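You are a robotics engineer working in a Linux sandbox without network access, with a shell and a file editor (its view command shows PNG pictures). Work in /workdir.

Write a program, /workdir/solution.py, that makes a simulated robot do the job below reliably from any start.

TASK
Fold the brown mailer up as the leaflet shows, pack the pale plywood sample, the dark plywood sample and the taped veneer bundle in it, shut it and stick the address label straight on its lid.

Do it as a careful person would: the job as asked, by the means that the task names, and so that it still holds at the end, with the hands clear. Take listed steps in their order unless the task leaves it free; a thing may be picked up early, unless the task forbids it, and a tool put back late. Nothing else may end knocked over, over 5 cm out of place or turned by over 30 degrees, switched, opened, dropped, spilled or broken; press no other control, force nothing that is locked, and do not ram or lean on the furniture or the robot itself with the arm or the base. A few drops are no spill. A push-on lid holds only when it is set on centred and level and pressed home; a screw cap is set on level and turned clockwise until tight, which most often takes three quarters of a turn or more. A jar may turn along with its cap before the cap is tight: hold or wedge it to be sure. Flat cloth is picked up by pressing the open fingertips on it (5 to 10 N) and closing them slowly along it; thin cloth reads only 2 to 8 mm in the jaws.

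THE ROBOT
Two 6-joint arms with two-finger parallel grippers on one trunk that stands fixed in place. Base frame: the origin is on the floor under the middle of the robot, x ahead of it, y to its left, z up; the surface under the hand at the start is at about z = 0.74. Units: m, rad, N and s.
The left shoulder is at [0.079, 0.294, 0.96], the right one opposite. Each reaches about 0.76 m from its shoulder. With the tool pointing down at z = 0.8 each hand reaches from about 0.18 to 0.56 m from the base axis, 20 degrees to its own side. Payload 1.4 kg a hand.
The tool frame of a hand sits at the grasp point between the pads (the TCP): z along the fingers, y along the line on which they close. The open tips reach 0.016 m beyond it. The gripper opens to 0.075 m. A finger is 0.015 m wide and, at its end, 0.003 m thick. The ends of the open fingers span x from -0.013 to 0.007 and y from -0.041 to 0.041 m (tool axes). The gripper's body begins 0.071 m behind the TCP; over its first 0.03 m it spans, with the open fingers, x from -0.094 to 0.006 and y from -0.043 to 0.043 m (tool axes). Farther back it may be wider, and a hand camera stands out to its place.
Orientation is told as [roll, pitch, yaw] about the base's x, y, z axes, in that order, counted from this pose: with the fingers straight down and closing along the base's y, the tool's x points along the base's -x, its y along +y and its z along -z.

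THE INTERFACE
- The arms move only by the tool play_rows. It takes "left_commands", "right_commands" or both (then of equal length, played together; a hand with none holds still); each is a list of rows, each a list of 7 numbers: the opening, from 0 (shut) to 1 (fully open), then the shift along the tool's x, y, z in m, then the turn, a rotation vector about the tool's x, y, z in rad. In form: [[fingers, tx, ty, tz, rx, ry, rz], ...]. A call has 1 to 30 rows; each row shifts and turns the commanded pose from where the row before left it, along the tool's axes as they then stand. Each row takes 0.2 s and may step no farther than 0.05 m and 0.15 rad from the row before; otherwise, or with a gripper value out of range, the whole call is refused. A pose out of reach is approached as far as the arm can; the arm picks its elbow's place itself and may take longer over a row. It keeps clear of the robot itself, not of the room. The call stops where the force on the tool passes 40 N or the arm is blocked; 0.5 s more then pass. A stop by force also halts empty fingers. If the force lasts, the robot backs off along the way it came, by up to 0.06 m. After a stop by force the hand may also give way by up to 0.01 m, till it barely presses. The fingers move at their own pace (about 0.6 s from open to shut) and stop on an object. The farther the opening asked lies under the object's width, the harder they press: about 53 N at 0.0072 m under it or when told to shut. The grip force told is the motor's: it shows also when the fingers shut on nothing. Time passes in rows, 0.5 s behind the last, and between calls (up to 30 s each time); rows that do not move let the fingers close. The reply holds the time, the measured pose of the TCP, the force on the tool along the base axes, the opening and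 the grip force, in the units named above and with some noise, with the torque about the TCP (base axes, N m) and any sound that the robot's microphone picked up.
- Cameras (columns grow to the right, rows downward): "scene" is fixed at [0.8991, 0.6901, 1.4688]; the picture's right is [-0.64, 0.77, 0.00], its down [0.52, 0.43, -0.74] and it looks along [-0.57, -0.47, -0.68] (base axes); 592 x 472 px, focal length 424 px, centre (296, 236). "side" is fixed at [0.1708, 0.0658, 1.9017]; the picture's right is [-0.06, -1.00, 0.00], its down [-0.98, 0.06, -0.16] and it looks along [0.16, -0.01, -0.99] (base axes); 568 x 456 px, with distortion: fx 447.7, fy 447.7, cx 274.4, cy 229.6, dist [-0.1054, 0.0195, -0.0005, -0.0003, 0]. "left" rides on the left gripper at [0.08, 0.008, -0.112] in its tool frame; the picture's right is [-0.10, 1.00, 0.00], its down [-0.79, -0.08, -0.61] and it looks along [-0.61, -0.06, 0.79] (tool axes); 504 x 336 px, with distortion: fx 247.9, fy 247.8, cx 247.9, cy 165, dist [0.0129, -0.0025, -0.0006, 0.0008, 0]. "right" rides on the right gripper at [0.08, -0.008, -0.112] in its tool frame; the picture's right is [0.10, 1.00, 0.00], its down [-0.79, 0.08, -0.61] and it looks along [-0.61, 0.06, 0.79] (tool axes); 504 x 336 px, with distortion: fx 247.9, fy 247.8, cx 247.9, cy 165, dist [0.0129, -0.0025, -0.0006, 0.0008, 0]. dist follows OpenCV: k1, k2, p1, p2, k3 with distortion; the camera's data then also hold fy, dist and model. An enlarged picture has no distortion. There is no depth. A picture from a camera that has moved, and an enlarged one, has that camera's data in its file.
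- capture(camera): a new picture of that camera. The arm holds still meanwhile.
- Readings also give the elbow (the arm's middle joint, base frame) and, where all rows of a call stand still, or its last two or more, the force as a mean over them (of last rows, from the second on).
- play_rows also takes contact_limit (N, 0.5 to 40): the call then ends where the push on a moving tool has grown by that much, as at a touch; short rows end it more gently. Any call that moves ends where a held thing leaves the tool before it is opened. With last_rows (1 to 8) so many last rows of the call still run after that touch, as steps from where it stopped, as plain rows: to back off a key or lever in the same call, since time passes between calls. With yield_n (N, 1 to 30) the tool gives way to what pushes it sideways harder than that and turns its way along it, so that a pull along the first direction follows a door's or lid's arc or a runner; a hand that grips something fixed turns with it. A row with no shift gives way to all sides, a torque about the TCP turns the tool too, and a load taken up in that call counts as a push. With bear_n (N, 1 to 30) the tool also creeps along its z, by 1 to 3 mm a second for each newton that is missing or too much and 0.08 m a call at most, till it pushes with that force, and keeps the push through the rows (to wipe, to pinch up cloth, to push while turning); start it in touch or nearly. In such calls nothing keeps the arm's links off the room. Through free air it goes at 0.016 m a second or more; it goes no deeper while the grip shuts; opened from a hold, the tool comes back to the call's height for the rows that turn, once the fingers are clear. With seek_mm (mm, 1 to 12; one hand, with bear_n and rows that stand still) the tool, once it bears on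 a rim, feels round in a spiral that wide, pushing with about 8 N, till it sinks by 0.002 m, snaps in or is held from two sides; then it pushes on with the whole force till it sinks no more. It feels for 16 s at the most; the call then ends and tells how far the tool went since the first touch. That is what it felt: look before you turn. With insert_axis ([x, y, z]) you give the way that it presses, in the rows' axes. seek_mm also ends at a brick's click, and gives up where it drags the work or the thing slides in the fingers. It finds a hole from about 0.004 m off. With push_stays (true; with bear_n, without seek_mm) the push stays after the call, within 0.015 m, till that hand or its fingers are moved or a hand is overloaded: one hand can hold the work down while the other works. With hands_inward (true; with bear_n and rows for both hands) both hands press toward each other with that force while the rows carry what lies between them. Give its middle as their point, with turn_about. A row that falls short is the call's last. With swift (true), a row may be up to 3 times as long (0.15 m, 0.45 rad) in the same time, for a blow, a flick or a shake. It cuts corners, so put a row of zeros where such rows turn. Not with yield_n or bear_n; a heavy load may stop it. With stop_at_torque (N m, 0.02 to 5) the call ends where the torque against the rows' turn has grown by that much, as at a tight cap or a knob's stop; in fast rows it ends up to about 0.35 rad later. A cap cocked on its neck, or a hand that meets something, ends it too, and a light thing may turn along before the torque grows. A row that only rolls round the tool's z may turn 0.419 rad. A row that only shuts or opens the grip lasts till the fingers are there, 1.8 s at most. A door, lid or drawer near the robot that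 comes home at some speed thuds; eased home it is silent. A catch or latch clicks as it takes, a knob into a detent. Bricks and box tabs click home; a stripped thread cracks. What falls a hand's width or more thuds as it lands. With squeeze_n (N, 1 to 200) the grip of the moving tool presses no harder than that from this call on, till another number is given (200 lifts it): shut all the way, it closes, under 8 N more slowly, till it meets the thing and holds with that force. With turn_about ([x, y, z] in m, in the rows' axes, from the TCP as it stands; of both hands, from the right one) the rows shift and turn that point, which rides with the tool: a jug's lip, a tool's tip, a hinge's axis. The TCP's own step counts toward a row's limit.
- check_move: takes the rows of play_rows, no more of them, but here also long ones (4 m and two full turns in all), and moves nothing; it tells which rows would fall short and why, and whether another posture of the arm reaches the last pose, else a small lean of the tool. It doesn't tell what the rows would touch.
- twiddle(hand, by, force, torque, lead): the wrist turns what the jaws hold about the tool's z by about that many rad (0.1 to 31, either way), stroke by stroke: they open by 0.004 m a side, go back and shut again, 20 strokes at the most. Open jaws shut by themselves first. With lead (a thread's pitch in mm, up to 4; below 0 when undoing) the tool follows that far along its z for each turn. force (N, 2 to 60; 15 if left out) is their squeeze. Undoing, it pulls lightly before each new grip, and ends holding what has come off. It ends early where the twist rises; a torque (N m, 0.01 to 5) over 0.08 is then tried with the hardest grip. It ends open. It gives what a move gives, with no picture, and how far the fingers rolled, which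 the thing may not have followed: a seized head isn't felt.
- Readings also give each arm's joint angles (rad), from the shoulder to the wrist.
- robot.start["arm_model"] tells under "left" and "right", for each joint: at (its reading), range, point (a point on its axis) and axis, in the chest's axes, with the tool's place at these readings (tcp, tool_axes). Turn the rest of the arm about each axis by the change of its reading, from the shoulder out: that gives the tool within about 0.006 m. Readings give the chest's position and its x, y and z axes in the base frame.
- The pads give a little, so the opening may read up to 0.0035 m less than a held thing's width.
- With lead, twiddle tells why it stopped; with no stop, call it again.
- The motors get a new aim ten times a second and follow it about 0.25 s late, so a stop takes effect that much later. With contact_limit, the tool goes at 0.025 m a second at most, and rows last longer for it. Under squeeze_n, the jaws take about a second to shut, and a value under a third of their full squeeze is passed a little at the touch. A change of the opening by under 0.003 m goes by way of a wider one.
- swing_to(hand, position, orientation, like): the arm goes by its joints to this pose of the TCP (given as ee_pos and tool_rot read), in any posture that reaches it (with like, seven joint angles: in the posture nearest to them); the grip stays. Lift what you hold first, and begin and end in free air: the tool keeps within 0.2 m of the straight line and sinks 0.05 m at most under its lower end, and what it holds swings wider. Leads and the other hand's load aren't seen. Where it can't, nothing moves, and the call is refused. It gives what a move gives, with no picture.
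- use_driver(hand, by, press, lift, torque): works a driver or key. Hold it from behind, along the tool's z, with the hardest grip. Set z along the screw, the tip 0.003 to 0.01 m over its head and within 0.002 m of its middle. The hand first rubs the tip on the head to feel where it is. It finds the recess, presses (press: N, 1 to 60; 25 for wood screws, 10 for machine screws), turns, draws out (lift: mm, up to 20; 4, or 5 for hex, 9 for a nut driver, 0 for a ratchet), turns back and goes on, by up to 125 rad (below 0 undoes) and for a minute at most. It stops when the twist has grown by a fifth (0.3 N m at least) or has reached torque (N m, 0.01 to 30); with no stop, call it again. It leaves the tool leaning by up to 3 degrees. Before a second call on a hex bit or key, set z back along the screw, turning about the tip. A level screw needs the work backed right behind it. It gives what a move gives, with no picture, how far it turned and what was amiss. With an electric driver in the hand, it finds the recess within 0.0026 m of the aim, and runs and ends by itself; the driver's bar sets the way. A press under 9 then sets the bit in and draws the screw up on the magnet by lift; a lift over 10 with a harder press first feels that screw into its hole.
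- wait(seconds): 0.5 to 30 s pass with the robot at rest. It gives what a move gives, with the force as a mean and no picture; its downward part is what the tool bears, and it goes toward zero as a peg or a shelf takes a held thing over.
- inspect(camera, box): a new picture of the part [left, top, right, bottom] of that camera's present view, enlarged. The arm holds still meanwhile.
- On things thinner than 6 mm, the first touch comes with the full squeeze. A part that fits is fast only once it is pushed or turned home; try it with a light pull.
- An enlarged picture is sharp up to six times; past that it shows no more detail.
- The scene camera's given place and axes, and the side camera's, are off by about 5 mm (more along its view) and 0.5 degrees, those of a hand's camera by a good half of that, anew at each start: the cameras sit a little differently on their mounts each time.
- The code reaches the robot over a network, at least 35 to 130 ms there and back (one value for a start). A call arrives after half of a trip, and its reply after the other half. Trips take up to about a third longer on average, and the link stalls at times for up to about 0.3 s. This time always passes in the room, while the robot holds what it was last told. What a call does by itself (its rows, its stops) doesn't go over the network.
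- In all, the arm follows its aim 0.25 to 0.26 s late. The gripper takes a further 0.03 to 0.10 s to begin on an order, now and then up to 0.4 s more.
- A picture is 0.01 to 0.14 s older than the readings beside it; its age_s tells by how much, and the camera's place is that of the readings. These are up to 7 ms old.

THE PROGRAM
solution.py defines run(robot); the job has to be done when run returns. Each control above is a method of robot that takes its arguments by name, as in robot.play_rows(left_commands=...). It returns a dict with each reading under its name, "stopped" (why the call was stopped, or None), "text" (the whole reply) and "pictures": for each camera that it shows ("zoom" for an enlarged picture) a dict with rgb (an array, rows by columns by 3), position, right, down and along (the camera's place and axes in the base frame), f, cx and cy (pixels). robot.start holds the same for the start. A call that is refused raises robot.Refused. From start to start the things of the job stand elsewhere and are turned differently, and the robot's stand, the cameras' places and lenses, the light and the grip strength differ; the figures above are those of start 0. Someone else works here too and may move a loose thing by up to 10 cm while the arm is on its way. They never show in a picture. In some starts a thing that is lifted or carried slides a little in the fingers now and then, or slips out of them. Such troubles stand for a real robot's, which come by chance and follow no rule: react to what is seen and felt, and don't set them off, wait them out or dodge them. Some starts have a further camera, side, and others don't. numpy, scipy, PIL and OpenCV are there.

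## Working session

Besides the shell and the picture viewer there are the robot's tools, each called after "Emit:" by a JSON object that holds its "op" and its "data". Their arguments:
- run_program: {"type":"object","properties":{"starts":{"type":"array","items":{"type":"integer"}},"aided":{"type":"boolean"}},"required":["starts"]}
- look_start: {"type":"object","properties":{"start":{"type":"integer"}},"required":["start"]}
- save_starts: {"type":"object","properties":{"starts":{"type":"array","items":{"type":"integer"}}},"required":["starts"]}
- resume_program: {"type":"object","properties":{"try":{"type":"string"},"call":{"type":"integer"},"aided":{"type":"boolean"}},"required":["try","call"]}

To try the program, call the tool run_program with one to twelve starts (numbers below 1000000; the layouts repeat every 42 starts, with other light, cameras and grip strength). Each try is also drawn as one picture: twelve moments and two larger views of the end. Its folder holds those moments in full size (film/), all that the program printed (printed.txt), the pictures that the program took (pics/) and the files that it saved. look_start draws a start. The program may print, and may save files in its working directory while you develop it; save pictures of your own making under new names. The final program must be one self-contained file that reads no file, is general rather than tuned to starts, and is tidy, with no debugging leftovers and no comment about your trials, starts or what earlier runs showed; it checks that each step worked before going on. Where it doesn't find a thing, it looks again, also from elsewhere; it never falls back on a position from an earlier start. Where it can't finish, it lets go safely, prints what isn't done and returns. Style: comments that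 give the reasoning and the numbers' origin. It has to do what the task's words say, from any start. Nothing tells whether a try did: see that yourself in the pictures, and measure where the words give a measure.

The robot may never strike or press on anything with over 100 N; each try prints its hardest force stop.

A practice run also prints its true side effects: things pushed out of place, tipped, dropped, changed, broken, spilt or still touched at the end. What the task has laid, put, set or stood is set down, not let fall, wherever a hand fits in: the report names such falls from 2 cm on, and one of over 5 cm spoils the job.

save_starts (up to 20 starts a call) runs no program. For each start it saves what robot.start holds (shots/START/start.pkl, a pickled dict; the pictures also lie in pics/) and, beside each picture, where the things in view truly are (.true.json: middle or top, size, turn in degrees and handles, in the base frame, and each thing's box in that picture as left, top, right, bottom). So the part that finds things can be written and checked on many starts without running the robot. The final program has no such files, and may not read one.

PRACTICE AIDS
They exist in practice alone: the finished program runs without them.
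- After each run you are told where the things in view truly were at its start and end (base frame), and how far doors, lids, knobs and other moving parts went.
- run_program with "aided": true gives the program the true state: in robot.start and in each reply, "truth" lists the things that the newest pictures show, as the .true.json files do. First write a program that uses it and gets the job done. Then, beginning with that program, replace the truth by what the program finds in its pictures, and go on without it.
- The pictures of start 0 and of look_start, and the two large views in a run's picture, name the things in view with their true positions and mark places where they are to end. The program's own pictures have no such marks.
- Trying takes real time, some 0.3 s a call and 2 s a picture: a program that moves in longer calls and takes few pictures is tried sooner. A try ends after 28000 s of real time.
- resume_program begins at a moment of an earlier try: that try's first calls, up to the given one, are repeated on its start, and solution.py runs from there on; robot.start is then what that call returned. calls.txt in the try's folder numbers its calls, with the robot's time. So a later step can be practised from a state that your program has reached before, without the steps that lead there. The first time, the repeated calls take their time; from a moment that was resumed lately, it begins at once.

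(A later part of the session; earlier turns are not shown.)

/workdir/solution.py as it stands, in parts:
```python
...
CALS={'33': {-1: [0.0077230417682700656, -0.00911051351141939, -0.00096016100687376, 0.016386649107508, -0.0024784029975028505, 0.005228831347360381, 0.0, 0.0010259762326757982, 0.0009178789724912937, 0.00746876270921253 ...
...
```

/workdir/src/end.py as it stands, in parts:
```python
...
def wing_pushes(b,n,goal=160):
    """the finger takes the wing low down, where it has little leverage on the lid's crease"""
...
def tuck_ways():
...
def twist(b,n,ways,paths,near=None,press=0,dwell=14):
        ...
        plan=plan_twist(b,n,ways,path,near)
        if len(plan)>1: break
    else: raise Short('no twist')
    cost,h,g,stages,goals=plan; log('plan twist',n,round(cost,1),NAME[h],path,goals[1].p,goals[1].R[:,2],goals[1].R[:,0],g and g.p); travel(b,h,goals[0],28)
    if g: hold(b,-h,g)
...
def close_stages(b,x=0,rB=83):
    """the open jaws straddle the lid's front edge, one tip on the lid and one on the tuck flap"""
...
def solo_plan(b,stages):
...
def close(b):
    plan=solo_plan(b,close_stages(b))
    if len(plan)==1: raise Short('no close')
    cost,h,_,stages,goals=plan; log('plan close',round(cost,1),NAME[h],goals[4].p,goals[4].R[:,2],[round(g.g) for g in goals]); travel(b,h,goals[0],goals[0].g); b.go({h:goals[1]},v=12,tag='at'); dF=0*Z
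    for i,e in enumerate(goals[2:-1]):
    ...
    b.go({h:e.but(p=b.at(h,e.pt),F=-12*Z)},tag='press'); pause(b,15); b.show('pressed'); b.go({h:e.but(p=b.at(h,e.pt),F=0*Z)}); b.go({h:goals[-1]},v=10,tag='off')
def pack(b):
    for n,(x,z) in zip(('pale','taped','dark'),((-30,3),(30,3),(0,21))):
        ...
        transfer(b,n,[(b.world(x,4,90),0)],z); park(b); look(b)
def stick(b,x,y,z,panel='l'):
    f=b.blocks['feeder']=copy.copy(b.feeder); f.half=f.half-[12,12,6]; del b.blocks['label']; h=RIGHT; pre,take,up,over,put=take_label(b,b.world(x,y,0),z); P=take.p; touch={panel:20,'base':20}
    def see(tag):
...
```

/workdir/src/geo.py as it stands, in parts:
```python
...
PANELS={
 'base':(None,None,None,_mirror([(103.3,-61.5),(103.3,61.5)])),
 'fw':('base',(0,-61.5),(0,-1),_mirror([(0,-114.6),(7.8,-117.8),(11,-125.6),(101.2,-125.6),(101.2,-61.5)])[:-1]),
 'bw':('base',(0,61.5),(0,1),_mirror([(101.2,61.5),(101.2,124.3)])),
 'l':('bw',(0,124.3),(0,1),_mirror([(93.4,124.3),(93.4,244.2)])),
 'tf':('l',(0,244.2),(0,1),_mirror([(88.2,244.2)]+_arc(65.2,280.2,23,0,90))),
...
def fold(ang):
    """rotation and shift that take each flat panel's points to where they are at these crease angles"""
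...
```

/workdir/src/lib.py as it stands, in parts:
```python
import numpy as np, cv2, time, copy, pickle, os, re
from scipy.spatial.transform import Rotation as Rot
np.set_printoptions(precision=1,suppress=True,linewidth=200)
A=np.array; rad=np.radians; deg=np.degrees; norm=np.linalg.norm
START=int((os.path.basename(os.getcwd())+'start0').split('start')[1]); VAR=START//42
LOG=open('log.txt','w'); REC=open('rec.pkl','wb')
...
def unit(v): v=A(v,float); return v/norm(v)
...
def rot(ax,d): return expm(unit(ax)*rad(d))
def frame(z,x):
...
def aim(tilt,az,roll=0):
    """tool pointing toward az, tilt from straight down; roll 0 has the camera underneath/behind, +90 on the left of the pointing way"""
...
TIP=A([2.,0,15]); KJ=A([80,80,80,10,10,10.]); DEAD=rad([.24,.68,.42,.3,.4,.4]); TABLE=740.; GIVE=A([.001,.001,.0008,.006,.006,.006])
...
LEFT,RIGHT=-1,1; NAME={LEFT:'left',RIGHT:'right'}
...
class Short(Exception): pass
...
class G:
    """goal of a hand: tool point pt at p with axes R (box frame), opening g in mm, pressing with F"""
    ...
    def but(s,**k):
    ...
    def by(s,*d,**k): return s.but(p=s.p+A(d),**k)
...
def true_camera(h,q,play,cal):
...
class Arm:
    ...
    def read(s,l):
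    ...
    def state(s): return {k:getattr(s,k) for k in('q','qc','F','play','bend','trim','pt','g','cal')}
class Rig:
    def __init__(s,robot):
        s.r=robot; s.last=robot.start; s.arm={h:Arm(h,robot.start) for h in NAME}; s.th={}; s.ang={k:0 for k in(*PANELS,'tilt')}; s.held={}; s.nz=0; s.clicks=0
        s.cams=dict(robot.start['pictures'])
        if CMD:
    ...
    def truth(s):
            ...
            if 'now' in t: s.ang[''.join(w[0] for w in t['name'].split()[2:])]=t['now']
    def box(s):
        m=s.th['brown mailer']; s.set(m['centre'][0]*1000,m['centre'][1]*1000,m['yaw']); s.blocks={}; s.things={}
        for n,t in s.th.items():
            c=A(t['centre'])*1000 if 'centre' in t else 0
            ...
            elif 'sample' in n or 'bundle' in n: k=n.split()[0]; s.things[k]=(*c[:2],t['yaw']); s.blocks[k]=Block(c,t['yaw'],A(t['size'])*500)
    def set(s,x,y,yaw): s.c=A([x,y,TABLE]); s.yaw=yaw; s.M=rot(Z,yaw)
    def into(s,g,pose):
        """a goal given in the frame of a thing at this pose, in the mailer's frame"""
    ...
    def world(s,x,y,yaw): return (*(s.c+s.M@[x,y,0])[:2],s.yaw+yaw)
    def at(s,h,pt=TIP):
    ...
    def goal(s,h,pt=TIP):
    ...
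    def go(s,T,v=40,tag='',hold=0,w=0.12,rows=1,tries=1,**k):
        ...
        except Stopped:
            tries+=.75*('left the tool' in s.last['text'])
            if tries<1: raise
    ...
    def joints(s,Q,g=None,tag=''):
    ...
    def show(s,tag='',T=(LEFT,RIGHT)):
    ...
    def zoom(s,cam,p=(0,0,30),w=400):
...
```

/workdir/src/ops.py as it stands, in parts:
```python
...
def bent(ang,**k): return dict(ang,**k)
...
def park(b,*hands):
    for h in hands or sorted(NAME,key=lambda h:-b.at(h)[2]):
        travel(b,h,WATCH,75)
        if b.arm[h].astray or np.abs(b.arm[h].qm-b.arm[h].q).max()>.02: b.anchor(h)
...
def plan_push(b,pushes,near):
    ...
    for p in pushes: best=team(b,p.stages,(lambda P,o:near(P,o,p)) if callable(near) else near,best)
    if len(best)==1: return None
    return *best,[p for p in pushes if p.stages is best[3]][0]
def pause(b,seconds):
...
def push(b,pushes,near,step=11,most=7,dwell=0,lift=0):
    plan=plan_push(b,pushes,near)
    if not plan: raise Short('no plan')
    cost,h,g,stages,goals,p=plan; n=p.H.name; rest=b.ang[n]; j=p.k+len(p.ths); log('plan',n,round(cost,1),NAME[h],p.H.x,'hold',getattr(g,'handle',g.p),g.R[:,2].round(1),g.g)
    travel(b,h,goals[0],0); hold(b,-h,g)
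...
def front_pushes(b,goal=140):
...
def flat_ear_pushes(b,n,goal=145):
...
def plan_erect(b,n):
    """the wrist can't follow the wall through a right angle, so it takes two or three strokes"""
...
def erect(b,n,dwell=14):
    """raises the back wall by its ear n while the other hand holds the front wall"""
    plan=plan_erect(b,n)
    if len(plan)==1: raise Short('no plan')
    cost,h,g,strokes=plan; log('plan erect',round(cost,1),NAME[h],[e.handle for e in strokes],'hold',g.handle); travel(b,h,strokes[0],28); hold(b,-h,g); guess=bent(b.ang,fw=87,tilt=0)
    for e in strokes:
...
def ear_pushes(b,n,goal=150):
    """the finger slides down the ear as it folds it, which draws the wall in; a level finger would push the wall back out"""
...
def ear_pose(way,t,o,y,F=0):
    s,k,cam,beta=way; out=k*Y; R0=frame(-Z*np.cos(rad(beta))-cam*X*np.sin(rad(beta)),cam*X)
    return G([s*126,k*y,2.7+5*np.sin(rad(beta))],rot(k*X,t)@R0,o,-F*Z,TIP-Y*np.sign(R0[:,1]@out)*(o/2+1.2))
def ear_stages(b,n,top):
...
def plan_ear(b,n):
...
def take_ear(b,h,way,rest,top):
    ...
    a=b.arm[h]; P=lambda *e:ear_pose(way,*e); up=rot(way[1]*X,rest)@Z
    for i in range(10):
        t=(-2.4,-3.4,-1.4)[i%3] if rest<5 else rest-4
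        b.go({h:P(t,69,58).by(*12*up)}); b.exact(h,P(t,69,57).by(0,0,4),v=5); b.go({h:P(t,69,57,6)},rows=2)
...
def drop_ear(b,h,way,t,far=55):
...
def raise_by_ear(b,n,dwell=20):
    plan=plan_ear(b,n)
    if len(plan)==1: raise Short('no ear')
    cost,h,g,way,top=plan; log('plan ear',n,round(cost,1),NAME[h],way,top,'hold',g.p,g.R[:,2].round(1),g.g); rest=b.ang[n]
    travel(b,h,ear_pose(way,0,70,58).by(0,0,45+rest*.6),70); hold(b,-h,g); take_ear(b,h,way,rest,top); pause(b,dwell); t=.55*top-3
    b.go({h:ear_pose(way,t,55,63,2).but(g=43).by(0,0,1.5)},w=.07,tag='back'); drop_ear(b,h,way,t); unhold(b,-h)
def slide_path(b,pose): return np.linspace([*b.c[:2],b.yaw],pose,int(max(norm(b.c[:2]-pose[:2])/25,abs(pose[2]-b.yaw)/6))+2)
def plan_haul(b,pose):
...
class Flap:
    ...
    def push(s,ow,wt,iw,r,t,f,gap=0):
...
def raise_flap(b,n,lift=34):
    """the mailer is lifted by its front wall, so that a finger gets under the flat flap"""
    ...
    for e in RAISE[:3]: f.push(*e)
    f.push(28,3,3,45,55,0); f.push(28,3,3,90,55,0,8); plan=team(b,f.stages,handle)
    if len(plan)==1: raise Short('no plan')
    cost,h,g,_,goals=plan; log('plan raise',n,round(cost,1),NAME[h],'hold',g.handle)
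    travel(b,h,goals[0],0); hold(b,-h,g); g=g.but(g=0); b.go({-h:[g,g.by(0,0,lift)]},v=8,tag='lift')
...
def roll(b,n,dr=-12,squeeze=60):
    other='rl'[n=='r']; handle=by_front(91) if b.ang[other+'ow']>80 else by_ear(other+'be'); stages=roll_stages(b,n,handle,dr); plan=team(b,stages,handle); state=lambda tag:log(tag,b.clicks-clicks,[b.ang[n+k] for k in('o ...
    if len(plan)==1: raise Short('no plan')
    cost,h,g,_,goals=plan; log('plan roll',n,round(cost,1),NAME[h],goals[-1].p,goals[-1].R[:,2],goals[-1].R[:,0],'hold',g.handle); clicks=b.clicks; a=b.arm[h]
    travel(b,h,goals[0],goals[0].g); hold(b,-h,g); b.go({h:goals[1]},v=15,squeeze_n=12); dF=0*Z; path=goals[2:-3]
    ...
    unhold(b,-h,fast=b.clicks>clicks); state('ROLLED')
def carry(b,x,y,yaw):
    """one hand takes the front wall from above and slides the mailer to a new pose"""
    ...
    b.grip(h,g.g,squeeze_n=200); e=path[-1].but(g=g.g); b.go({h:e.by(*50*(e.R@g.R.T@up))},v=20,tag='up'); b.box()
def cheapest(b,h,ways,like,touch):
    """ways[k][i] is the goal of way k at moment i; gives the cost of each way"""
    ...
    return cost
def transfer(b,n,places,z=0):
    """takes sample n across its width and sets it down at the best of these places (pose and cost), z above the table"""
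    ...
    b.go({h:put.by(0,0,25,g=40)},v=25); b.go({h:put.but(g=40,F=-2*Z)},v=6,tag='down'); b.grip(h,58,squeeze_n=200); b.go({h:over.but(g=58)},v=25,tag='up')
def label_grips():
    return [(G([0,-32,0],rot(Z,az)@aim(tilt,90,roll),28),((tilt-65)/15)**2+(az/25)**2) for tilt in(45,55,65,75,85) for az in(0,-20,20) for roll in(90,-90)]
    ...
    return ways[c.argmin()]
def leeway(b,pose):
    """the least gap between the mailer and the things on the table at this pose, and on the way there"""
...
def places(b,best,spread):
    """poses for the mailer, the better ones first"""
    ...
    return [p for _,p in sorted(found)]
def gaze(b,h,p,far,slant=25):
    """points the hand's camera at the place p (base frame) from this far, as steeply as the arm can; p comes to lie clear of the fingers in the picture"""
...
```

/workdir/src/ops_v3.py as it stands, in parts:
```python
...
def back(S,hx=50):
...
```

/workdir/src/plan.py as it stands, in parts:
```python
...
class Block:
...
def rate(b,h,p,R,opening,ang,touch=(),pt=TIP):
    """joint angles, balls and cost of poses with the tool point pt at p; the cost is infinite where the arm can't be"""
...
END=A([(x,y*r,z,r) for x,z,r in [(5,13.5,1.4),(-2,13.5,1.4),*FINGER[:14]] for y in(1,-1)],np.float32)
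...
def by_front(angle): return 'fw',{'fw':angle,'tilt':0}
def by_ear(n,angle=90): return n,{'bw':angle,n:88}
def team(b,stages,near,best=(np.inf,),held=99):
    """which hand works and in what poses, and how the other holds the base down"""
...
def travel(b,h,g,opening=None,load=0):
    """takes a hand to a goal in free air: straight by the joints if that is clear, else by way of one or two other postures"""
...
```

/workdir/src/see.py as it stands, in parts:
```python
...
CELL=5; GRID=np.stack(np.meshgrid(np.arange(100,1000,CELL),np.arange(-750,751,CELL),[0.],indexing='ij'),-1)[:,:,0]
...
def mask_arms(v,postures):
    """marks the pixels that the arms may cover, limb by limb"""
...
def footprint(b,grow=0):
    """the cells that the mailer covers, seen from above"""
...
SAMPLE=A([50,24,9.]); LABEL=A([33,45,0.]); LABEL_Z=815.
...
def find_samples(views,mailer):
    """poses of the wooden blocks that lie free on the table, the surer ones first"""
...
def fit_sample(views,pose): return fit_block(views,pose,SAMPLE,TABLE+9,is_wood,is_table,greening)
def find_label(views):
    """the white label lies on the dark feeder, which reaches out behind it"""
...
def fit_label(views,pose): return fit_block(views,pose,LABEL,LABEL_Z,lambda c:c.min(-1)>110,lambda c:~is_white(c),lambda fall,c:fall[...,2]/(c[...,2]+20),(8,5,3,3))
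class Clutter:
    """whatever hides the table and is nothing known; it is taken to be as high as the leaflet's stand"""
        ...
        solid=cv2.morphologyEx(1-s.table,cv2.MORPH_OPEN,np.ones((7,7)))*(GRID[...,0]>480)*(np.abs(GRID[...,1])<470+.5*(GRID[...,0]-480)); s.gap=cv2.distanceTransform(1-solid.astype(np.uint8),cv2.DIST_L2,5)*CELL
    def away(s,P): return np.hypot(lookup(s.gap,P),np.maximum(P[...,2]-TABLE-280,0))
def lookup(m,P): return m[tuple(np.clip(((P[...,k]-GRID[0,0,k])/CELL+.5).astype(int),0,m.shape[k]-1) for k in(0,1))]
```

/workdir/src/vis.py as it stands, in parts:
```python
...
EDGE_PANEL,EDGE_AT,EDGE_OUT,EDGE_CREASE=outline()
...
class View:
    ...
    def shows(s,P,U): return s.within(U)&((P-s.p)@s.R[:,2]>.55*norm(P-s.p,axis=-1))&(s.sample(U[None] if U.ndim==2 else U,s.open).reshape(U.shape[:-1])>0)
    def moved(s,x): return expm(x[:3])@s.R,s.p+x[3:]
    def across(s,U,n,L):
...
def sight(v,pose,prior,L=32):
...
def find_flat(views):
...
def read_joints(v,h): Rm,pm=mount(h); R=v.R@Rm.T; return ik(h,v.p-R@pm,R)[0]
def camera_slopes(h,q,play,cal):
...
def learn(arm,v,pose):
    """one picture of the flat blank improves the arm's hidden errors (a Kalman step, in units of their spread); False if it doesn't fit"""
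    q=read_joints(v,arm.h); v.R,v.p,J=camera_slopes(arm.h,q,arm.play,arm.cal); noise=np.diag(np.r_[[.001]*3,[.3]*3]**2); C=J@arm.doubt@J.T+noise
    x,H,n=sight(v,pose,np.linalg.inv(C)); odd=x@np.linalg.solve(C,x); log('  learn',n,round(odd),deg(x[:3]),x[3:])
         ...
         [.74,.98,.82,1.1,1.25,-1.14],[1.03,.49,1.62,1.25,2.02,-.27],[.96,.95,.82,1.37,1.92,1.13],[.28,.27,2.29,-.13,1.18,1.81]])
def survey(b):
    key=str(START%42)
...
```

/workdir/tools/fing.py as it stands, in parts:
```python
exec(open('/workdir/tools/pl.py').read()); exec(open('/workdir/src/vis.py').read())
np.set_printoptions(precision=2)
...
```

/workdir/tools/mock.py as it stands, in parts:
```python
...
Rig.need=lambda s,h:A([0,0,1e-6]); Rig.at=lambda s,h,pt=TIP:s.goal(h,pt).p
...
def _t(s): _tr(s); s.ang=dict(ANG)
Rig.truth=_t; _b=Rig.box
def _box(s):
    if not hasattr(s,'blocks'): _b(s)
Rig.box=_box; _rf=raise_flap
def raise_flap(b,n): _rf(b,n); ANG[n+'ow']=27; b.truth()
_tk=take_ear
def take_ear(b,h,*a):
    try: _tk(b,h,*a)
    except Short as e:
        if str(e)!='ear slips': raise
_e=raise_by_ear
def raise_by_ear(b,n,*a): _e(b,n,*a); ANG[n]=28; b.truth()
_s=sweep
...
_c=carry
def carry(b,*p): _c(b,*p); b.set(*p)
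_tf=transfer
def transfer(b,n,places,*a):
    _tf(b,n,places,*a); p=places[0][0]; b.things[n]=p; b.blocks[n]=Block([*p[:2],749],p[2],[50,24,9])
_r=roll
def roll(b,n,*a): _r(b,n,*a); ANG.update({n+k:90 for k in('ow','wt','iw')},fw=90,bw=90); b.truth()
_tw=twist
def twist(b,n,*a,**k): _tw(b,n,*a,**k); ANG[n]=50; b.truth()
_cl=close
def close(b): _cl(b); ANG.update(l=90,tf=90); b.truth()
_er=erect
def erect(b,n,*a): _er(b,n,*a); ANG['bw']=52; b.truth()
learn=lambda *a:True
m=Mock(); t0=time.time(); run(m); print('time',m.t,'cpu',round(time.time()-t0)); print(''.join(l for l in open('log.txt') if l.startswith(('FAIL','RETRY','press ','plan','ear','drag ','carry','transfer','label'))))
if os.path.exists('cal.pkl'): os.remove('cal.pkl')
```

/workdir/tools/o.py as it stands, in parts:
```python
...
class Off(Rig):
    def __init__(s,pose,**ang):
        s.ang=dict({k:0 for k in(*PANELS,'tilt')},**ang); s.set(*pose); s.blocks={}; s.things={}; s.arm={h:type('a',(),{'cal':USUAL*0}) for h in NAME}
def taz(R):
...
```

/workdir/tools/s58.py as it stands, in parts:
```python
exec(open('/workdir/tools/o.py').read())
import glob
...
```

```bash
cd /workdir; export OMP_NUM_THREADS=1; cp src/ops.py src/ops_v7.py; cp src/end.py src/end_v2.py; python3 - <<'E'
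import re
s=open('src/ops.py').read()
def sub(a,b,n=1):
    global s
    assert a in s,a
    s=s.replace(a,b) if n==0 else s.replace(a,b,n)
def cut(a,e,new=''):
    global s
    i=s.index(a); j=s.index(e,i) if e else len(s); s=s[:i]+new+s[j:]
sub("    if len(best)==1: return None\n    return *best,","    if len(best)==1: return best\n    return *best,")
sub("""    plan=plan_push(b,pushes,near)
    if not plan: raise Short('no plan')
""","""    plan=(np.inf,)
    for ways in pushes:
        if len(plan)==1: plan=plan_push(b,ways,near)
    yield plan[0]
""")
sub("""    plan=plan_erect(b,n)
    if len(plan)==1: raise Short('no plan')
""","""    plan=plan_erect(b,n); yield plan[0]
""")
sub("""    plan=plan_ear(b,n)
    if len(plan)==1: raise Short('no ear')
""","""    plan=plan_ear(b,n); yield plan[0]
""")
sub("""plan=team(b,f.stages,handle)
    if len(plan)==1: raise Short('no plan')
""","""plan=team(b,f.stages,handle); yield plan[0]
""")
sub("""b.ang['fw'],a.opening)
    if len(plan)==1: raise Short('no plan')
""","""b.ang['fw'],a.opening)
    yield plan[0]
""")
sub("""    for i in range(10):
        t=(-2.4,-3.4,-1.4)[i%3] if rest<5 else rest-4""","""    for i,dip in enumerate((-4,-5.5,-2.4,-6.5,-3.4)):
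        t=dip if rest<5 else rest-4""")
sub("return G([s*126,k*y,","return G([s*122,k*y,")
cut("def slide_path","def moved(",'''def some(P): return P[np.linspace(0,len(P)-1,5).astype(int)]
def haul(b,P):
    """slides the flat blank along the poses P by one of its ears"""
    best=(np.inf,)
    for n in('bw','fw'):
        ways,stages=ear_stages(b,n,max(12,b.ang[n]+10)); last=stages[-1]
        for h in NAME:
            cost=lambda b,s:rate(b,h,A([g.p+g.R@(TIP-g.pt) for g in s.goals]),A([g.R for g in s.goals]),s.opening,s.ang,s.touch)
            c=stages[0].like+np.max([cost(b,s)[2] for s in stages],0)
            if c.min()>=best[0]: continue
            qs,_,cs=zip(*[cost(moved(b,p),last) for p in some(P)])
            c=c+np.max([*cs,cost(moved(b,P[-1]),stages[0])[2]],0)+np.where(np.abs(np.diff(qs,axis=0)).max((0,2))>1.5,np.inf,0)
            if c.min()<best[0]: best=c.min(),h,ways[c.argmin()],b.ang[n]
    yield best[0]
    cost,h,way,rest=best; top=max(12,rest+10); log('plan haul',round(cost,1),NAME[h],way,P[0],P[-1]); travel(b,h,ear_pose(way,0,70,58).by(0,0,45+rest*.6),70); take_ear(b,h,way,rest,top)
    g=ear_pose(way,top-4,55,64).but(g=43).by(0,0,4); b.go({h:[b.into(g,p) for p in P]},v=15,w=.07,tag='haul',tries=0); b.set(*P[-1]); drop_ear(b,h,way,top-8)
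''')
cut("def carry(","def cheapest(",'''def carry(b,P):
    """one hand takes the front wall from above and slides the mailer along the poses P"""
    Rw,t=fold(b.ang)['fw']; up=-Rw[:,1]; touch={'fw':60}
    goals=[G(Rw@[u,-103,1.5]+t,rot(Rw[:,2],beta)@frame(-up,cam*Rw[:,0]),26) for u in(30,-30) for beta in range(-50,51,10) for cam in(1,-1)]; best=(np.inf,)
    for h in NAME:
        p=A([g.p for g in goals]); R=A([g.R for g in goals]); c=np.abs(R[:,:,2]@X); qs,_,cs=zip(*[rate(moved(b,pose),h,p,R,26,b.ang,touch) for pose in some(P)])
        c=c+np.max([*cs,*(rate(moved(b,pose),h,p-50*R[:,:,2],R,26,b.ang,touch)[2] for pose in P[[0,-1]])],0)+np.where(np.abs(np.diff(qs,axis=0)).max((0,2))>1.5,np.inf,0)
        if c.min()<best[0]: best=c.min(),h,goals[c.argmin()]
    yield best[0]
    c,h,g=best; log('plan carry',round(c,1),h,g.p,g.R[:,2],P[0],P[-1]); above=g.by(*-50*g.R[:,2]); travel(b,h,above,g.g); b.go({h:g},v=12); b.grip(h,0,hold=3,squeeze_n=30); b.show('held')
    b.go({h:[b.into(g.but(g=0),p) for p in P]},v=15,w=.07,tag='carry',tries=0); b.set(*P[-1]); b.grip(h,g.g,squeeze_n=200); b.go({h:above},v=20,tag='up')
''')
cut("def transfer(","def label_grips",'''GRIPS=[(G([u,0,4+5*abs(np.sin(rad(beta)))],rot(Y,beta)@frame(-Z,cam*X),72),(beta/30)**2+abs(u)/15) for beta in range(-54,55,9) for cam in(1,-1) for u in(0,-14,14,-28,28)]
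def note(b,n,pose): b.things[n]=A(pose); b.blocks[n]=Block([*pose[:2],TABLE+9],pose[2],SAMPLE)
def plan_transfer(b,n,places,z):
    """the jaws may meet the sample askew, since it turns straight as they shut"""
    best=(np.inf,); free={n:40,'table':15}
    for h in NAME:
        takes=[(i,skew,b.into(g.but(R=rot(Z,skew)@g.R),b.things[n]),c+(skew/10)**2) for i,(g,c) in enumerate(GRIPS) for skew in(0,-14,14,-26,26)]
        first=cheapest(b,h,[[g,g.by(0,0,50)] for _,_,g,_ in takes],[e[3] for e in takes],[free]*2)
        for k in np.argsort(first)[:30]:
            if first[k]>=best[0]: break
            i,skew,take,_=takes[k]; puts=[b.into(GRIPS[i][0],(*pose[:2],pose[2]+turn)).by(0,0,z,g=56) for pose,_ in places for turn in(0,180)]
            c=first[k]+cheapest(b,h,[[g,g.by(0,0,35),g.by(0,0,95-z)] for g in puts],[c for _,c in places for _ in'ab'],[{**free,'base':15,**dict.fromkeys(b.packed,999)}]*3)
            if c.min()<best[0]: best=c.min(),h,take,puts[c.argmin()]
    return best
def seek(b,n,views):
    """looks for sample n in these views and notes where it is; gives how far that is from where it was, or None"""
    others=[p for k,p in b.things.items() if k not in(n,'label',*b.packed)]
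    found=[p for p,_ in find_samples(views,footprint(b,4)) if all(norm((p-e)[:2])>40 for e in others)]
    for p in sorted(found,key=lambda p:norm((p-b.things[n])[:2])):
        p,share=fit_sample(views,p); d=p-b.things[n]; log('seek',n,p,round(share,2))
        if share>.35: p[2]-=180*round(d[2]/180); note(b,n,p); return norm([*d[:2],.6*((d[2]+90)%180-90)])
def search(b,n):
    """looks for a sample that isn't where it was: round that place, then all over the table"""
    park(b)
    for spots in([b.things[n][:2]],[(x,y) for y in(430,200,-200,-430) for x in(330,540)]):
        if seek(b,n,[snap(b,c) for c in b.fixed]+list(gazes(b,spots,380))) is not None: return
    raise Short('a sample is nowhere to be seen')
def rake(b,n):
    """a sample that lies too far to be gripped is drawn in by its end with the shut fingers"""
    pose=b.things[n]; ways=[]; like=[]
    for h in NAME:
        toward=unit([60-pose[0],-300*h-pose[1],0]); M=rot(Z,pose[2]); end=max((M@[u,v,0] for u in(-36,36) for v in(-24,24)),key=lambda e:-e@toward); at=b.M.T@([*pose[:2],TABLE+8]+end-b.c); d=b.M.T@toward
        az=deg(np.arctan2(-d[1],-d[0])); tries=[G(at-24*d,aim(t,az+a,r),0) for t in(10,20,30,38,46) for a in(0,-30,30) for r in(0,180,90,-90)]
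        for g in tries: ways.append((cheapest(b,h,[[g.by(0,0,45),g,g.by(*85*d)]],[0],[{n:30,'table':15},{n:30,'table':15},{n:999,'table':15}])[0]+3*(1+g.R[2,2]),h,g,d))
    cost,h,g,d=min(ways,key=lambda e:e[0]); log('plan rake',cost)
    if cost==np.inf: raise Short('a sample lies out of reach')
    travel(b,h,g.by(0,0,45),0); b.go({h:[g,g.by(*85*d)]},v=10,tag='rake'); b.go({h:g.by(*78*d+50*Z)})
def transfer(b,n,places,z=0):
    """takes sample n across its width and sets it down at the best of these places (pose and cost), z above the table"""
    for attempt in range(10):
        plan=plan_transfer(b,n,places,z)
        if len(plan)==1: rake(b,n); search(b,n); continue
        cost,h,take,put=plan; a=b.arm[h]; before=b.things[n]; log('transfer',n,round(cost,1),NAME[h],before,take.R[:,2],put.p); park(b,-h); travel(b,h,take.by(0,0,50),72)
        shift=seek(b,n,[snap(b,NAME[h])])
        if shift is None: search(b,n)
        if shift is None or shift>6: continue
        take=take.by(*b.M.T@[*(b.things[n]-before)[:2],0]); b.go({h:take},v=15,tag='at'); b.grip(h,40,hold=3,squeeze_n=30); b.show('held')
        try:
            if not 43<a.opening<52: raise Short('the sample is not between the jaws')
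            b.go({h:take.by(0,0,85,g=40)},v=25,tries=0); del b.blocks[n]; travel(b,h,put.by(0,0,95-z),load=58); b.go({h:put.by(0,0,25,g=40)},v=25,tries=0)
            if a.opening<43: raise Short('the sample slipped out')
        except Short as e:
            log('RETRY',e); note(b,n,[*(b.c+b.M@b.at(h))[:2],before[2]]); g=b.goal(h); b.go({h:[g.but(g=72),g.by(0,0,max(0,90-g.p[2]),g=72)]},squeeze_n=200); search(b,n); continue
        b.go({h:put.but(g=40,F=-2*Z)},v=6,tag='down'); b.grip(h,58,squeeze_n=200); b.go({h:put.by(0,0,95-z,g=58)},v=25,tag='up')
        grip=min(GRIPS,key=lambda e:norm(e[0].R[2]-put.R[2])); pose=min((p for p,_ in places),key=lambda p:norm(b.c[:2]+(b.M@put.p)[:2]-p[:2])+abs(np.cos(rad(p[2])-np.arctan2(*(b.M@put.R[:,1])[1::-1])))*50); note(b,n,pose); return h
    raise Short('a sample could not be picked up')
''')
sub("grip=min(GRIPS,key=lambda e:norm(e[0].R[2]-put.R[2])); pose=min((p for p,_ in places),key=lambda p:norm(b.c[:2]+(b.M@put.p)[:2]-p[:2])+abs(np.cos(rad(p[2])-np.arctan2(*(b.M@put.R[:,1])[1::-1])))*50); note(b,n,pose); return h","note(b,n,pose); return h")
sub("best=c.min(),h,take,puts[c.argmin()]","best=c.min(),h,take,puts[c.argmin()],places[c.argmin()//2][0]")
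sub("cost,h,take,put=plan; a=b.arm[h]","cost,h,take,put,pose=plan; a=b.arm[h]")
cut("def leeway(","def gaze(",'''def outline_of(ang): return np.vstack([EDGE_AT[EDGE_PANEL==i][::3]@R.T+t for i,(R,t) in enumerate(list(fold(ang).values()))])
def routes(b,home,ignore=()):
    """ways to slide the mailer to the poses that home likes and that leave it room, the better ones first (Dijkstra on a lattice of poses)"""
    step=A([20,20,6]); now=A([*b.c[:2],b.yaw]); lo=np.minimum(np.ceil(([300,-140,-150]-now)/step),0); hi=np.maximum(np.floor(([540,240,-30]-now)/step),0)
    P=now+step*np.stack(np.meshgrid(*map(np.arange,lo,hi+1),indexing='ij'),-1); E=outline_of(b.ang); cells=GRID+(TABLE+10)*Z
    gaps=np.min([k.away(cells) for n,k in b.blocks.items() if n not in(*ignore,*b.packed)],0); gaps=gaps-CELL*cv2.distanceTransform((gaps==0).astype(np.uint8),cv2.DIST_L2,5)
    gap=np.stack([lookup(gaps,P[:,:,k,None,:]*[1,1,0]+E@rot(Z,P[0,0,k,2]).T).min(-1) for k in range(P.shape[2])],-1); toll=1+(np.maximum(30-gap,0)/6)**2
    index=np.arange(gap.size).reshape(gap.shape); graph=[]
    for d in A(list(np.ndindex(3,3,3)))[14:]-1:
        i,j=(index[tuple(slice(max(0,e),n+min(0,e)) for e,n in zip(s*d,gap.shape))].ravel() for s in(1,-1)); graph.append((norm(d)*(toll.flat[i]+toll.flat[j])/2,i,j))
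    w,i,j=map(np.concatenate,zip(*graph)); start=index[tuple((-lo).astype(int))]; far,back=dijkstra(coo_matrix((w,(i,j)),shape=(gap.size,)*2),False,start,True)
    P=P.reshape(-1,3); gap=gap.ravel(); cost=home(P)+far/12+(np.maximum(60-gap,0)/20)**2+np.where(gap<14,np.inf,0); cost[np.abs((P-now)/step).max(1)<1.5]=np.inf
    for _ in range(8):
        way=[cost.argmin()]
        if cost[way[0]]>40: return
        cost[np.abs((P-P[way[0]])/step).max(1)<1.5]=np.inf
        while way[-1]!=start: way.append(back[way[-1]])
        W=P[way[::-1]]; W[1:-1]=(W[:-2]+W[1:-1]+W[2:])/3; yield W
def slide(b,way):
    """moves the mailer along this way, as far as one grip can take it"""
    for end in sorted({max(2,round(len(way)*u)) for u in(1,.8,.6,.45,.3,.15)},reverse=True):
        step=(carry if b.ang['fw']>55 else haul)(b,way[:end])
        if next(step)<12: return next(step,None)
    raise Short('no hand can slide the mailer')
''')
s+='''def gazes(b,spots,far):
    """pictures of these places on the table, each by the hand on that side"""
    for x,y in spots:
        h=LEFT if y>0 else RIGHT
        try: gaze(b,h,A([x,y,TABLE]),far)
        except Short: continue
        yield snap(b,NAME[h])
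def snap(b,cam):
    """a picture with the camera's place corrected and the arms masked"""
    b.last={**b.last,**b.r.capture(camera=cam)}; b.truth(); v=View(b.last['pictures'][cam])
    for h,a in b.arm.items():
        a.read(b.last)
        if cam==NAME[h]: v.q=read_joints(v,h); v.play=a.play; v.R,v.p=true_camera(h,v.q,a.play,a.cal)
    if cam in b.fixed: v.R,v.p=v.moved(b.fixed[cam])
    mask_arms(v,{h:(a.qm+a.cal[:6],a.opening,a.cal[25:28]) for h,a in b.arm.items()}); return v
'''
sub("    for h in hands or sorted(NAME,key=lambda h:-b.at(h)[2]):\n        travel(b,h,WATCH,75)","    for h in hands or sorted(NAME,key=lambda h:-b.at(h)[2]):\n        if np.abs(b.arm[h].q-WATCH).max()>.001: travel(b,h,WATCH,75)")
open('src/ops.py','w').write(s)

s=open('src/end.py').read()
sub("""        if len(plan)>1: break
    else: raise Short('no twist')
""","""        if len(plan)>1: break
    yield plan[0]
""")
sub("""    plan=solo_plan(b,close_stages(b))
    if len(plan)==1: raise Short('no close')
""","""    plan=solo_plan(b,close_stages(b)); yield plan[0]
""")
cut("def pack(b)","def stick(")
open('src/end.py','w').write(s)

s=open('src/lib.py').read()
sub("from scipy.spatial.transform import Rotation as Rot\n","from scipy.spatial.transform import Rotation as Rot\nfrom scipy.sparse import coo_matrix\nfrom scipy.sparse.csgraph import dijkstra\n")
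cut("    def box(s):","    def set(s","""    def box(s):
        m=s.th['brown mailer']; s.set(m['centre'][0]*1000,m['centre'][1]*1000,(m['yaw']+270)%360-270)
""")
sub("s.cams=dict(robot.start['pictures'])","s.cams=dict(robot.start['pictures']); s.blocks={}; s.things={}; s.packed=[]; s.fixed={c:np.zeros(6) for c in('scene','side') if c in s.cams}")
sub("tries+=.75*('left the tool' in s.last['text'])","tries+=.75*(tries>0 and 'left the tool' in s.last['text'])")
open('src/lib.py','w').write(s)

s=open('src/vis.py').read()
cut("def survey(b):",None)
sub("q=read_joints(v,arm.h); v.R,v.p,J=camera_slopes(arm.h,q,arm.play,arm.cal)","v.R,v.p,J=camera_slopes(arm.h,v.q,v.play,arm.cal)")
open('src/vis.py','w').write(s)

s=open('src/see.py').read()
cut("        solid=","    def away(s,P)","""        inner=cv2.morphologyEx(s.table,cv2.MORPH_OPEN,np.ones((9,9))); i,j=(np.flatnonzero(inner.sum(k)>25) for k in(1,0)); top=np.zeros_like(inner); top[i[0]:,j[0]+3:j[-1]-2]=1
        solid=cv2.morphologyEx((1-s.table)*top,cv2.MORPH_OPEN,np.ones((7,7)))*(GRID[...,0]>430); s.gap=cv2.distanceTransform(1-solid.astype(np.uint8),cv2.DIST_L2,5)*CELL
""")
open('src/see.py','w').write(s)
s=open('tools/o.py').read(); sub("s.things={};","s.things={}; s.packed=[];"); open('tools/o.py','w').write(s)
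E
cat > src/x14.py <<'E'
LK=open('looks.pkl','wb')
def survey(b):
    """finds the blank, learns the arms' errors from it, and maps the table"""
    b.set(400,0,-90); b.joints({h:AWAY for h in NAME},75); views=[snap(b,c) for c in b.fixed]; pose,score,n=find_flat(views); b.box(); log('POSE',pose-[*b.c[:2],b.yaw],round(score,2),n); pose=A([*b.c[:2],b.yaw])
    for c,v in zip(b.fixed,views): b.fixed[c]=sight(v,pose,np.diag(1/v.spread**2),16)[0]; v.R,v.p=v.moved(b.fixed[c])
    b.blocks['far']=Block([840,0,880],0,[300,900,140]); key=str(START%42)
    for h,a in b.arm.items():
        own=[]
        if key in CALS: a.cal=A(CALS[key][h])
        for q in LOOKS if key not in CALS else LOOKS[[0,2]]:
            b.joints({h:q}); own.append(snap(b,NAME[h]))
            if key not in CALS: learn(a,own[-1],pose)
        for v in own: v.R,v.p=true_camera(h,v.q,v.play,a.cal)
        b.joints({h:AWAY}); views+=own+list(gazes(b,[(400,-430*h),(520,-330*h)],430)); b.joints({h:AWAY})
    if key not in CALS: pickle.dump({h:b.arm[h].cal for h in NAME},open('cal.pkl','wb'))
    del b.blocks['far']; found=find_samples(views,footprint(b,5)); label,score=find_label(views); log('FOUND',found,label,score)
    if len(found)<3 or score<1: raise Short('the samples and the label were not all found')
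    for n,(p,_) in zip(SAMPLES,found): note(b,n,p)
    note_label(b,label); known=footprint(b,12)|np.any([k.away(GRID*[1,1,0]+k.c*Z)<(45 if n=='feeder' else 20) for n,k in b.blocks.items()],0); b.blocks['clutter']=Clutter(views,known); park(b)
SAMPLES=('first','second','third')
def note_label(b,pose):
    c=A([*pose[:2],LABEL_Z]); b.things['label']=A(pose); b.blocks['label']=Block(c,pose[2],[45,57,10]); b.blocks['feeder']=b.feeder=Block([*(c+38*rot(Z,pose[2])@Y)[:2],777],pose[2],[72,71,44])
def retreat(b):
    for h in NAME:
        if norm(b.at(h)[:2])<260 and b.at(h)[2]<260:
            g=b.goal(h).but(p=b.at(h),F=0*Z); b.go({h:g.but(g=min(75,b.arm[h].opening+14*(b.arm[h].opening>1)))},squeeze_n=200); g=b.goal(h); b.go({h:g.but(p=g.p-70*g.R[:,2])},v=20)
    b.held={}; park(b)
def look(b):
    guess=dict(pose=(*b.c[:2],b.yaw)); cams=[c for c in('side','scene','left','right') if c in b.cams or c=='scene']; seen=set(); pics=[]
    for c in cams:
        if c in b.fixed: b.zoom(c,(0,40,60),640); pic=b.last['pictures']['zoom']
        else: b.last={**b.last,**b.r.capture(camera=c)}; b.truth(); pic=b.last['pictures'][c]
        seen|={t['name'] for t in b.last.get('truth',[])}; pics.append({**pic,'cam':c,'rgb':cv2.imencode('.png',pic['rgb'])[1]})
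    b.box(); log('ANG',b.last['t'],A([*b.c[:2],b.yaw]).round(),{k:round(v) for k,v in b.ang.items() if abs(v)>2})
    pickle.dump(dict(t=b.last['t'],pics=pics,guess=guess,th=b.th,ang=b.ang,seen=seen,fixed=b.fixed,blocks={n:(k.c,k.R,k.half) for n,k in b.blocks.items() if n!='clutter'},packed=b.packed,arm={h:dict(a.state(),qm=a.qm) for h,a in b.arm.items()}),LK); LK.flush()
def home(x,*turns): return lambda P:((P[:,0]-x)/25)**2+(P[:,1]/80)**2+np.min([((P[:,2]+90-a)/9)**2 for a in turns],0)
OUT,NEAR,SQUARE=home(455,-30,30),home(385,-14,14),home(415,0)
def make_room(b):
    """samples that lie where the blank will be slid or worked on are set aside"""
    c=copy.copy(b); used=footprint(b,0)&False
    for where,grow in((OUT,45),(NEAR,45),(SQUARE,70)):
        way=next(routes(c,where,SAMPLES),[[*c.c[:2],c.yaw]])
        for p in way: c.set(*p); used|=footprint(c,25)
        used|=footprint(c,grow)
    gap=np.minimum(cv2.distanceTransform((~used).astype(np.uint8),cv2.DIST_L2,5),cv2.distanceTransform(b.blocks['clutter'].table&~footprint(b,15),cv2.DIST_L2,5)-2)*CELL
    for n in sorted(SAMPLES,key=lambda n:-abs(b.things[n][1])):
        if not used[b.blocks[n].away(GRID+(TABLE+9)*Z)==0].any(): continue
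        side=np.sign(b.things[n][1]); cells=GRID[::4,::4].reshape(-1,3)+(TABLE+9)*Z; free=np.min([lookup(gap,cells)]+[k.away(cells)-22 for m,k in b.blocks.items() if m!=n],0)
        cost=np.where((free>52)&(cells[:,1]*side>0),norm((cells[:,:2]-[400,side*400])/[90,110],axis=1)**2+(np.maximum(75-free,0)/20)**2,np.inf); best=np.argsort(cost)[:8]
        transfer(b,n,[((*cells[i,:2],yaw),cost[i]) for i in best for yaw in(0,60,120)])
    park(b)
def perform(b,op,where,good=13):
    """does op where the mailer lies; if the arms can't do it well there, the mailer is first slid to where they can"""
    for moves in range(7):
        step=op(b); cost=next(step); log('cost',cost)
        if cost<good or moves==6 or not where: break
        way=next((w for w in routes(b,where) if next(op(moved(b,w[-1])))<min(cost-3,30)),None)
        if way is None: break
        slide(b,way); park(b); look(b)
    if cost==np.inf: raise Short('the arms find no way')
    next(step,None)
def posed(b,**k): c=copy.copy(b); c.ang=bent(b.ang,**k); return c
def folded_ear(b): return max(('rbe','lbe'),key=b.ang.get)
def first_ear(b): return push(b,[flat_ear_pushes(posed(b,fw=100),'rbe' if b.yaw<-90 else'lbe')],by_front(100),22,3,dwell=10,lift=34)
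def ear(n):
    def op(b):
        handle=by_front(87) if n[1]=='f' else by_ear(folded_ear(b))
        return push(b,[ear_pushes(posed(b,**handle[1]),n,136)],handle,22,3,dwell=10)
    return op
def wing(n): return lambda b:push(b,[wing_pushes(b,n)],by_front(92),16,4,dwell=12)
def tuck(b): return twist(b,'tf',tuck_ways(),[[{'tf':g,'l':-8},{'l':0,'tf':.6*g-3}] for g in(95,88,80)],press=3)
def pack(b):
    x,z=((-30,3),(30,3),(0,21))[len(b.packed)]; n=min((n for n in SAMPLES if n not in b.packed),key=lambda n:-x*(b.M.T@[*b.things[n][:2],0])[0])
    puts=[[b.into(g,b.world(x,4,90)).by(0,0,z,g=56)] for g,_ in GRIPS]; yield max(cheapest(b,h,puts,[c for _,c in GRIPS],[{'table':15,'base':15,**dict.fromkeys(b.packed,999)}]).min() for h in NAME)*3
    transfer(b,n,[(b.world(x,4,90),0)],z); b.packed.append(n); del b.blocks[n]
def label(b):
    yield 0
    gaze(b,RIGHT,A([*b.things['label'][:2],LABEL_Z]),230); v=[snap(b,'right')]; p,score=find_label(v); p,share=fit_label(v,p); log('LABEL',p,score,share); note_label(b,p); stick(b,20,0,66.5); b.stuck=True
STEPS=[('crease the front wall',lambda b:b.ang['fw']>14,lambda b:raise_by_ear(b,'fw',10),OUT),
       ('raise the front wall',lambda b:b.ang['fw']>66,lambda b:push(b,(front_pushes(b,g) for g in(144,140,136)),near_hinge,most=9,dwell=10),OUT),
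       ('fold a back ear',lambda b:b.ang[folded_ear(b)]>68,first_ear,NEAR),
       ('raise the back wall',lambda b:b.ang['bw']>40,lambda b:erect(b,folded_ear(b)),NEAR),
       *[(f'fold ear {n}',lambda b,n=n:b.ang[n]>68,ear(n),SQUARE) for n in('rbe','lbe','rfe','lfe')],
       *[(f'raise side {n}',lambda b,n=n:b.ang[n+'ow']>15,lambda b,n=n:raise_flap(b,n),SQUARE) for n in'rl'],
       *[(f'roll side {n}',lambda b,n=n:b.ang[n+'ow']>84,lambda b,n=n:roll(b,n),SQUARE) for n in'rl'],
       *[(f'fold wing {n}',lambda b,n=n:b.ang[n]>91 or b.ang['l']>50,wing(n),SQUARE) for n in('rlw','llw')],
       *[('pack',lambda b,k=k:len(b.packed)>k,pack,SQUARE) for k in range(3)],
       ('fold the tuck flap',lambda b:b.ang['tf']>38,tuck,SQUARE),
       ('shut the lid',lambda b:b.ang['l']>84,close,SQUARE),
       ('stick the label',lambda b:hasattr(b,'stuck'),label,None)]
def run(robot):
    b=Rig(robot); tries=[0]*len(STEPS)
    try: survey(b); make_room(b); look(b)
    except Short as e: return log('FAIL',e)
    while True:
        k=next((k for k,s in enumerate(STEPS) if not s[1](b) and(tries[k]<3 or k<12)),None)
        if k is None or tries[k]==3: break
        name,_,op,where=STEPS[k]; tries[k]+=1; log('STEP',name,b.last['t'])
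        try: perform(b,op,where); park(b)
        except Short as e: log('RETRY',e); retreat(b)
        look(b)
    log('FAIL' if k is not None else'END',tries); pause(b,15); look(b)
E
python3 - <<'E'
s=open('/workdir/tools/mock.py').read()
s=s[:s.index("ANG={k:0")]+'''ANG={k:0 for k in(*PANELS,'tilt')}; ANG.update({a.split('=')[0]:float(a.split('=')[1]) for a in sys.argv[2:]}); _tr=Rig.truth
def _t(s): _tr(s); s.ang=dict(ANG)
Rig.truth=_t; _b=Rig.box
def _box(s):
    if not hasattr(s,'boxed'): _b(s); s.boxed=1
Rig.box=_box
def after(name,f):
    old=globals()[name]
    def new(b,*a,**k):
        g=old(b,*a,**k); yield next(g); next(g,None); ANG.update(f(*a)); b.truth()
    globals()[name]=new
after('raise_flap',lambda n:{n+'ow':27}); after('raise_by_ear',lambda n,*a:{n:25}); after('erect',lambda n:{'bw':52}); after('twist',lambda n,*a:{n:50}); after('close',lambda:dict(l=90,tf=90))
after('roll',lambda n:dict({n+k:90 for k in('ow','wt','iw')},fw=90,bw=90))
_tk=take_ear
def take_ear(b,h,*a):
    try: _tk(b,h,*a)
    except Short as e:
        if str(e)!='ear slips': raise
_s=sweep
def sweep(b,h,p,*a,**k): r=_s(b,h,p,*a,**k); ANG[p.H.name]={'fw':85,'bw':66,'rlw':97,'llw':97}.get(p.H.name,85); b.truth(); return r
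def look(b): b.truth(); log('ANG',b.last['t'],A([*b.c[:2],b.yaw]).round())
def survey(b):
    b.box(); b.joints({h:WATCH for h in NAME},75); T={n.split()[0]:A([t['centre'][0]*1000,t['centre'][1]*1000,t['yaw']]) for n,t in b.th.items() if 'sample' in n or 'bundle' in n or n=='address label'}
    for n,k in zip(SAMPLES,('pale','dark','taped')): note(b,n,T[k])
    note_label(b,T['address']); c=Clutter.__new__(Clutter); c.table=((GRID[...,0]>170)&(GRID[...,0]<930)&(GRID[...,1]>-560)&(GRID[...,1]<650)).astype(np.uint8)
    x0=max([(b.c+b.M@e)[0] for e in EDGE_AT[::5] if (b.c+b.M@e)[1]>150]+[T[k][0]+50 for k in('pale','dark')]+[600])+25
    c.gap=cv2.distanceTransform(1-((GRID[...,0]>x0)&(GRID[...,1]>170)).astype(np.uint8),cv2.DIST_L2,5)*CELL; b.blocks['clutter']=c; c.table&=c.gap>0
seek=lambda *a:0; snap=lambda *a:None; find_label=lambda v:(0,0); fit_label=lambda v,p:(B.things['label'],1)
_rk=rake
def rake(b,n): _rk(b,n); note(b,n,b.things[n]-[50,0,0])
_rd=Arm.read
def _r(s,l): _rd(s,l); s.opening=47 if abs(s.opening-40)<.1 else s.opening
Arm.read=_r; _i=Rig.__init__
def _init(s,r): global B; B=s; _i(s,r)
Rig.__init__=_init
m=Mock(); t0=time.time(); run(m); print('start',s0,'time',round(m.t),'cpu',round(time.time()-t0)); print(''.join(l[:170].rstrip()+'\\n' for l in open('log.txt') if l.startswith(tuple(os.environ.get('SHOW','FAIL,RETRY,END,plan,transfer,label').split(',')))))
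'''
open('/workdir/tools/mock.py','w').write(s)
E
python3 tools/mk.py x14; time python3 tools/mock.py 1
```

```text
Traceback (most recent call last):
  File "/workdir/tools/mock.py", line 59, in <module>
    m=Mock(); t0=time.time(); run(m); print('start',s0,'time',round(m.t),'cpu',round(time.time()-t0)); print(''.join(l[:170].rstrip()+'\n' for l in open('log.txt') if l.startswith(tuple(os.environ.get('SHOW','FAIL,RETRY,END,plan,transfer,label').split(',')))))
                              ~~~^^^
  File "<string>", line 1154, in run
  File "<string>", line 1110, in perform
  File "<string>", line 1129, in pack
  File "<string>", line 1129, in <genexpr>
  File "<string>", line 851, in cheapest
  File "<string>", line 405, in rate
  File "<string>", line 390, in room
KeyError: 'second'

real	0m48.502s
user	0m46.636s
sys	0m1.703s
```

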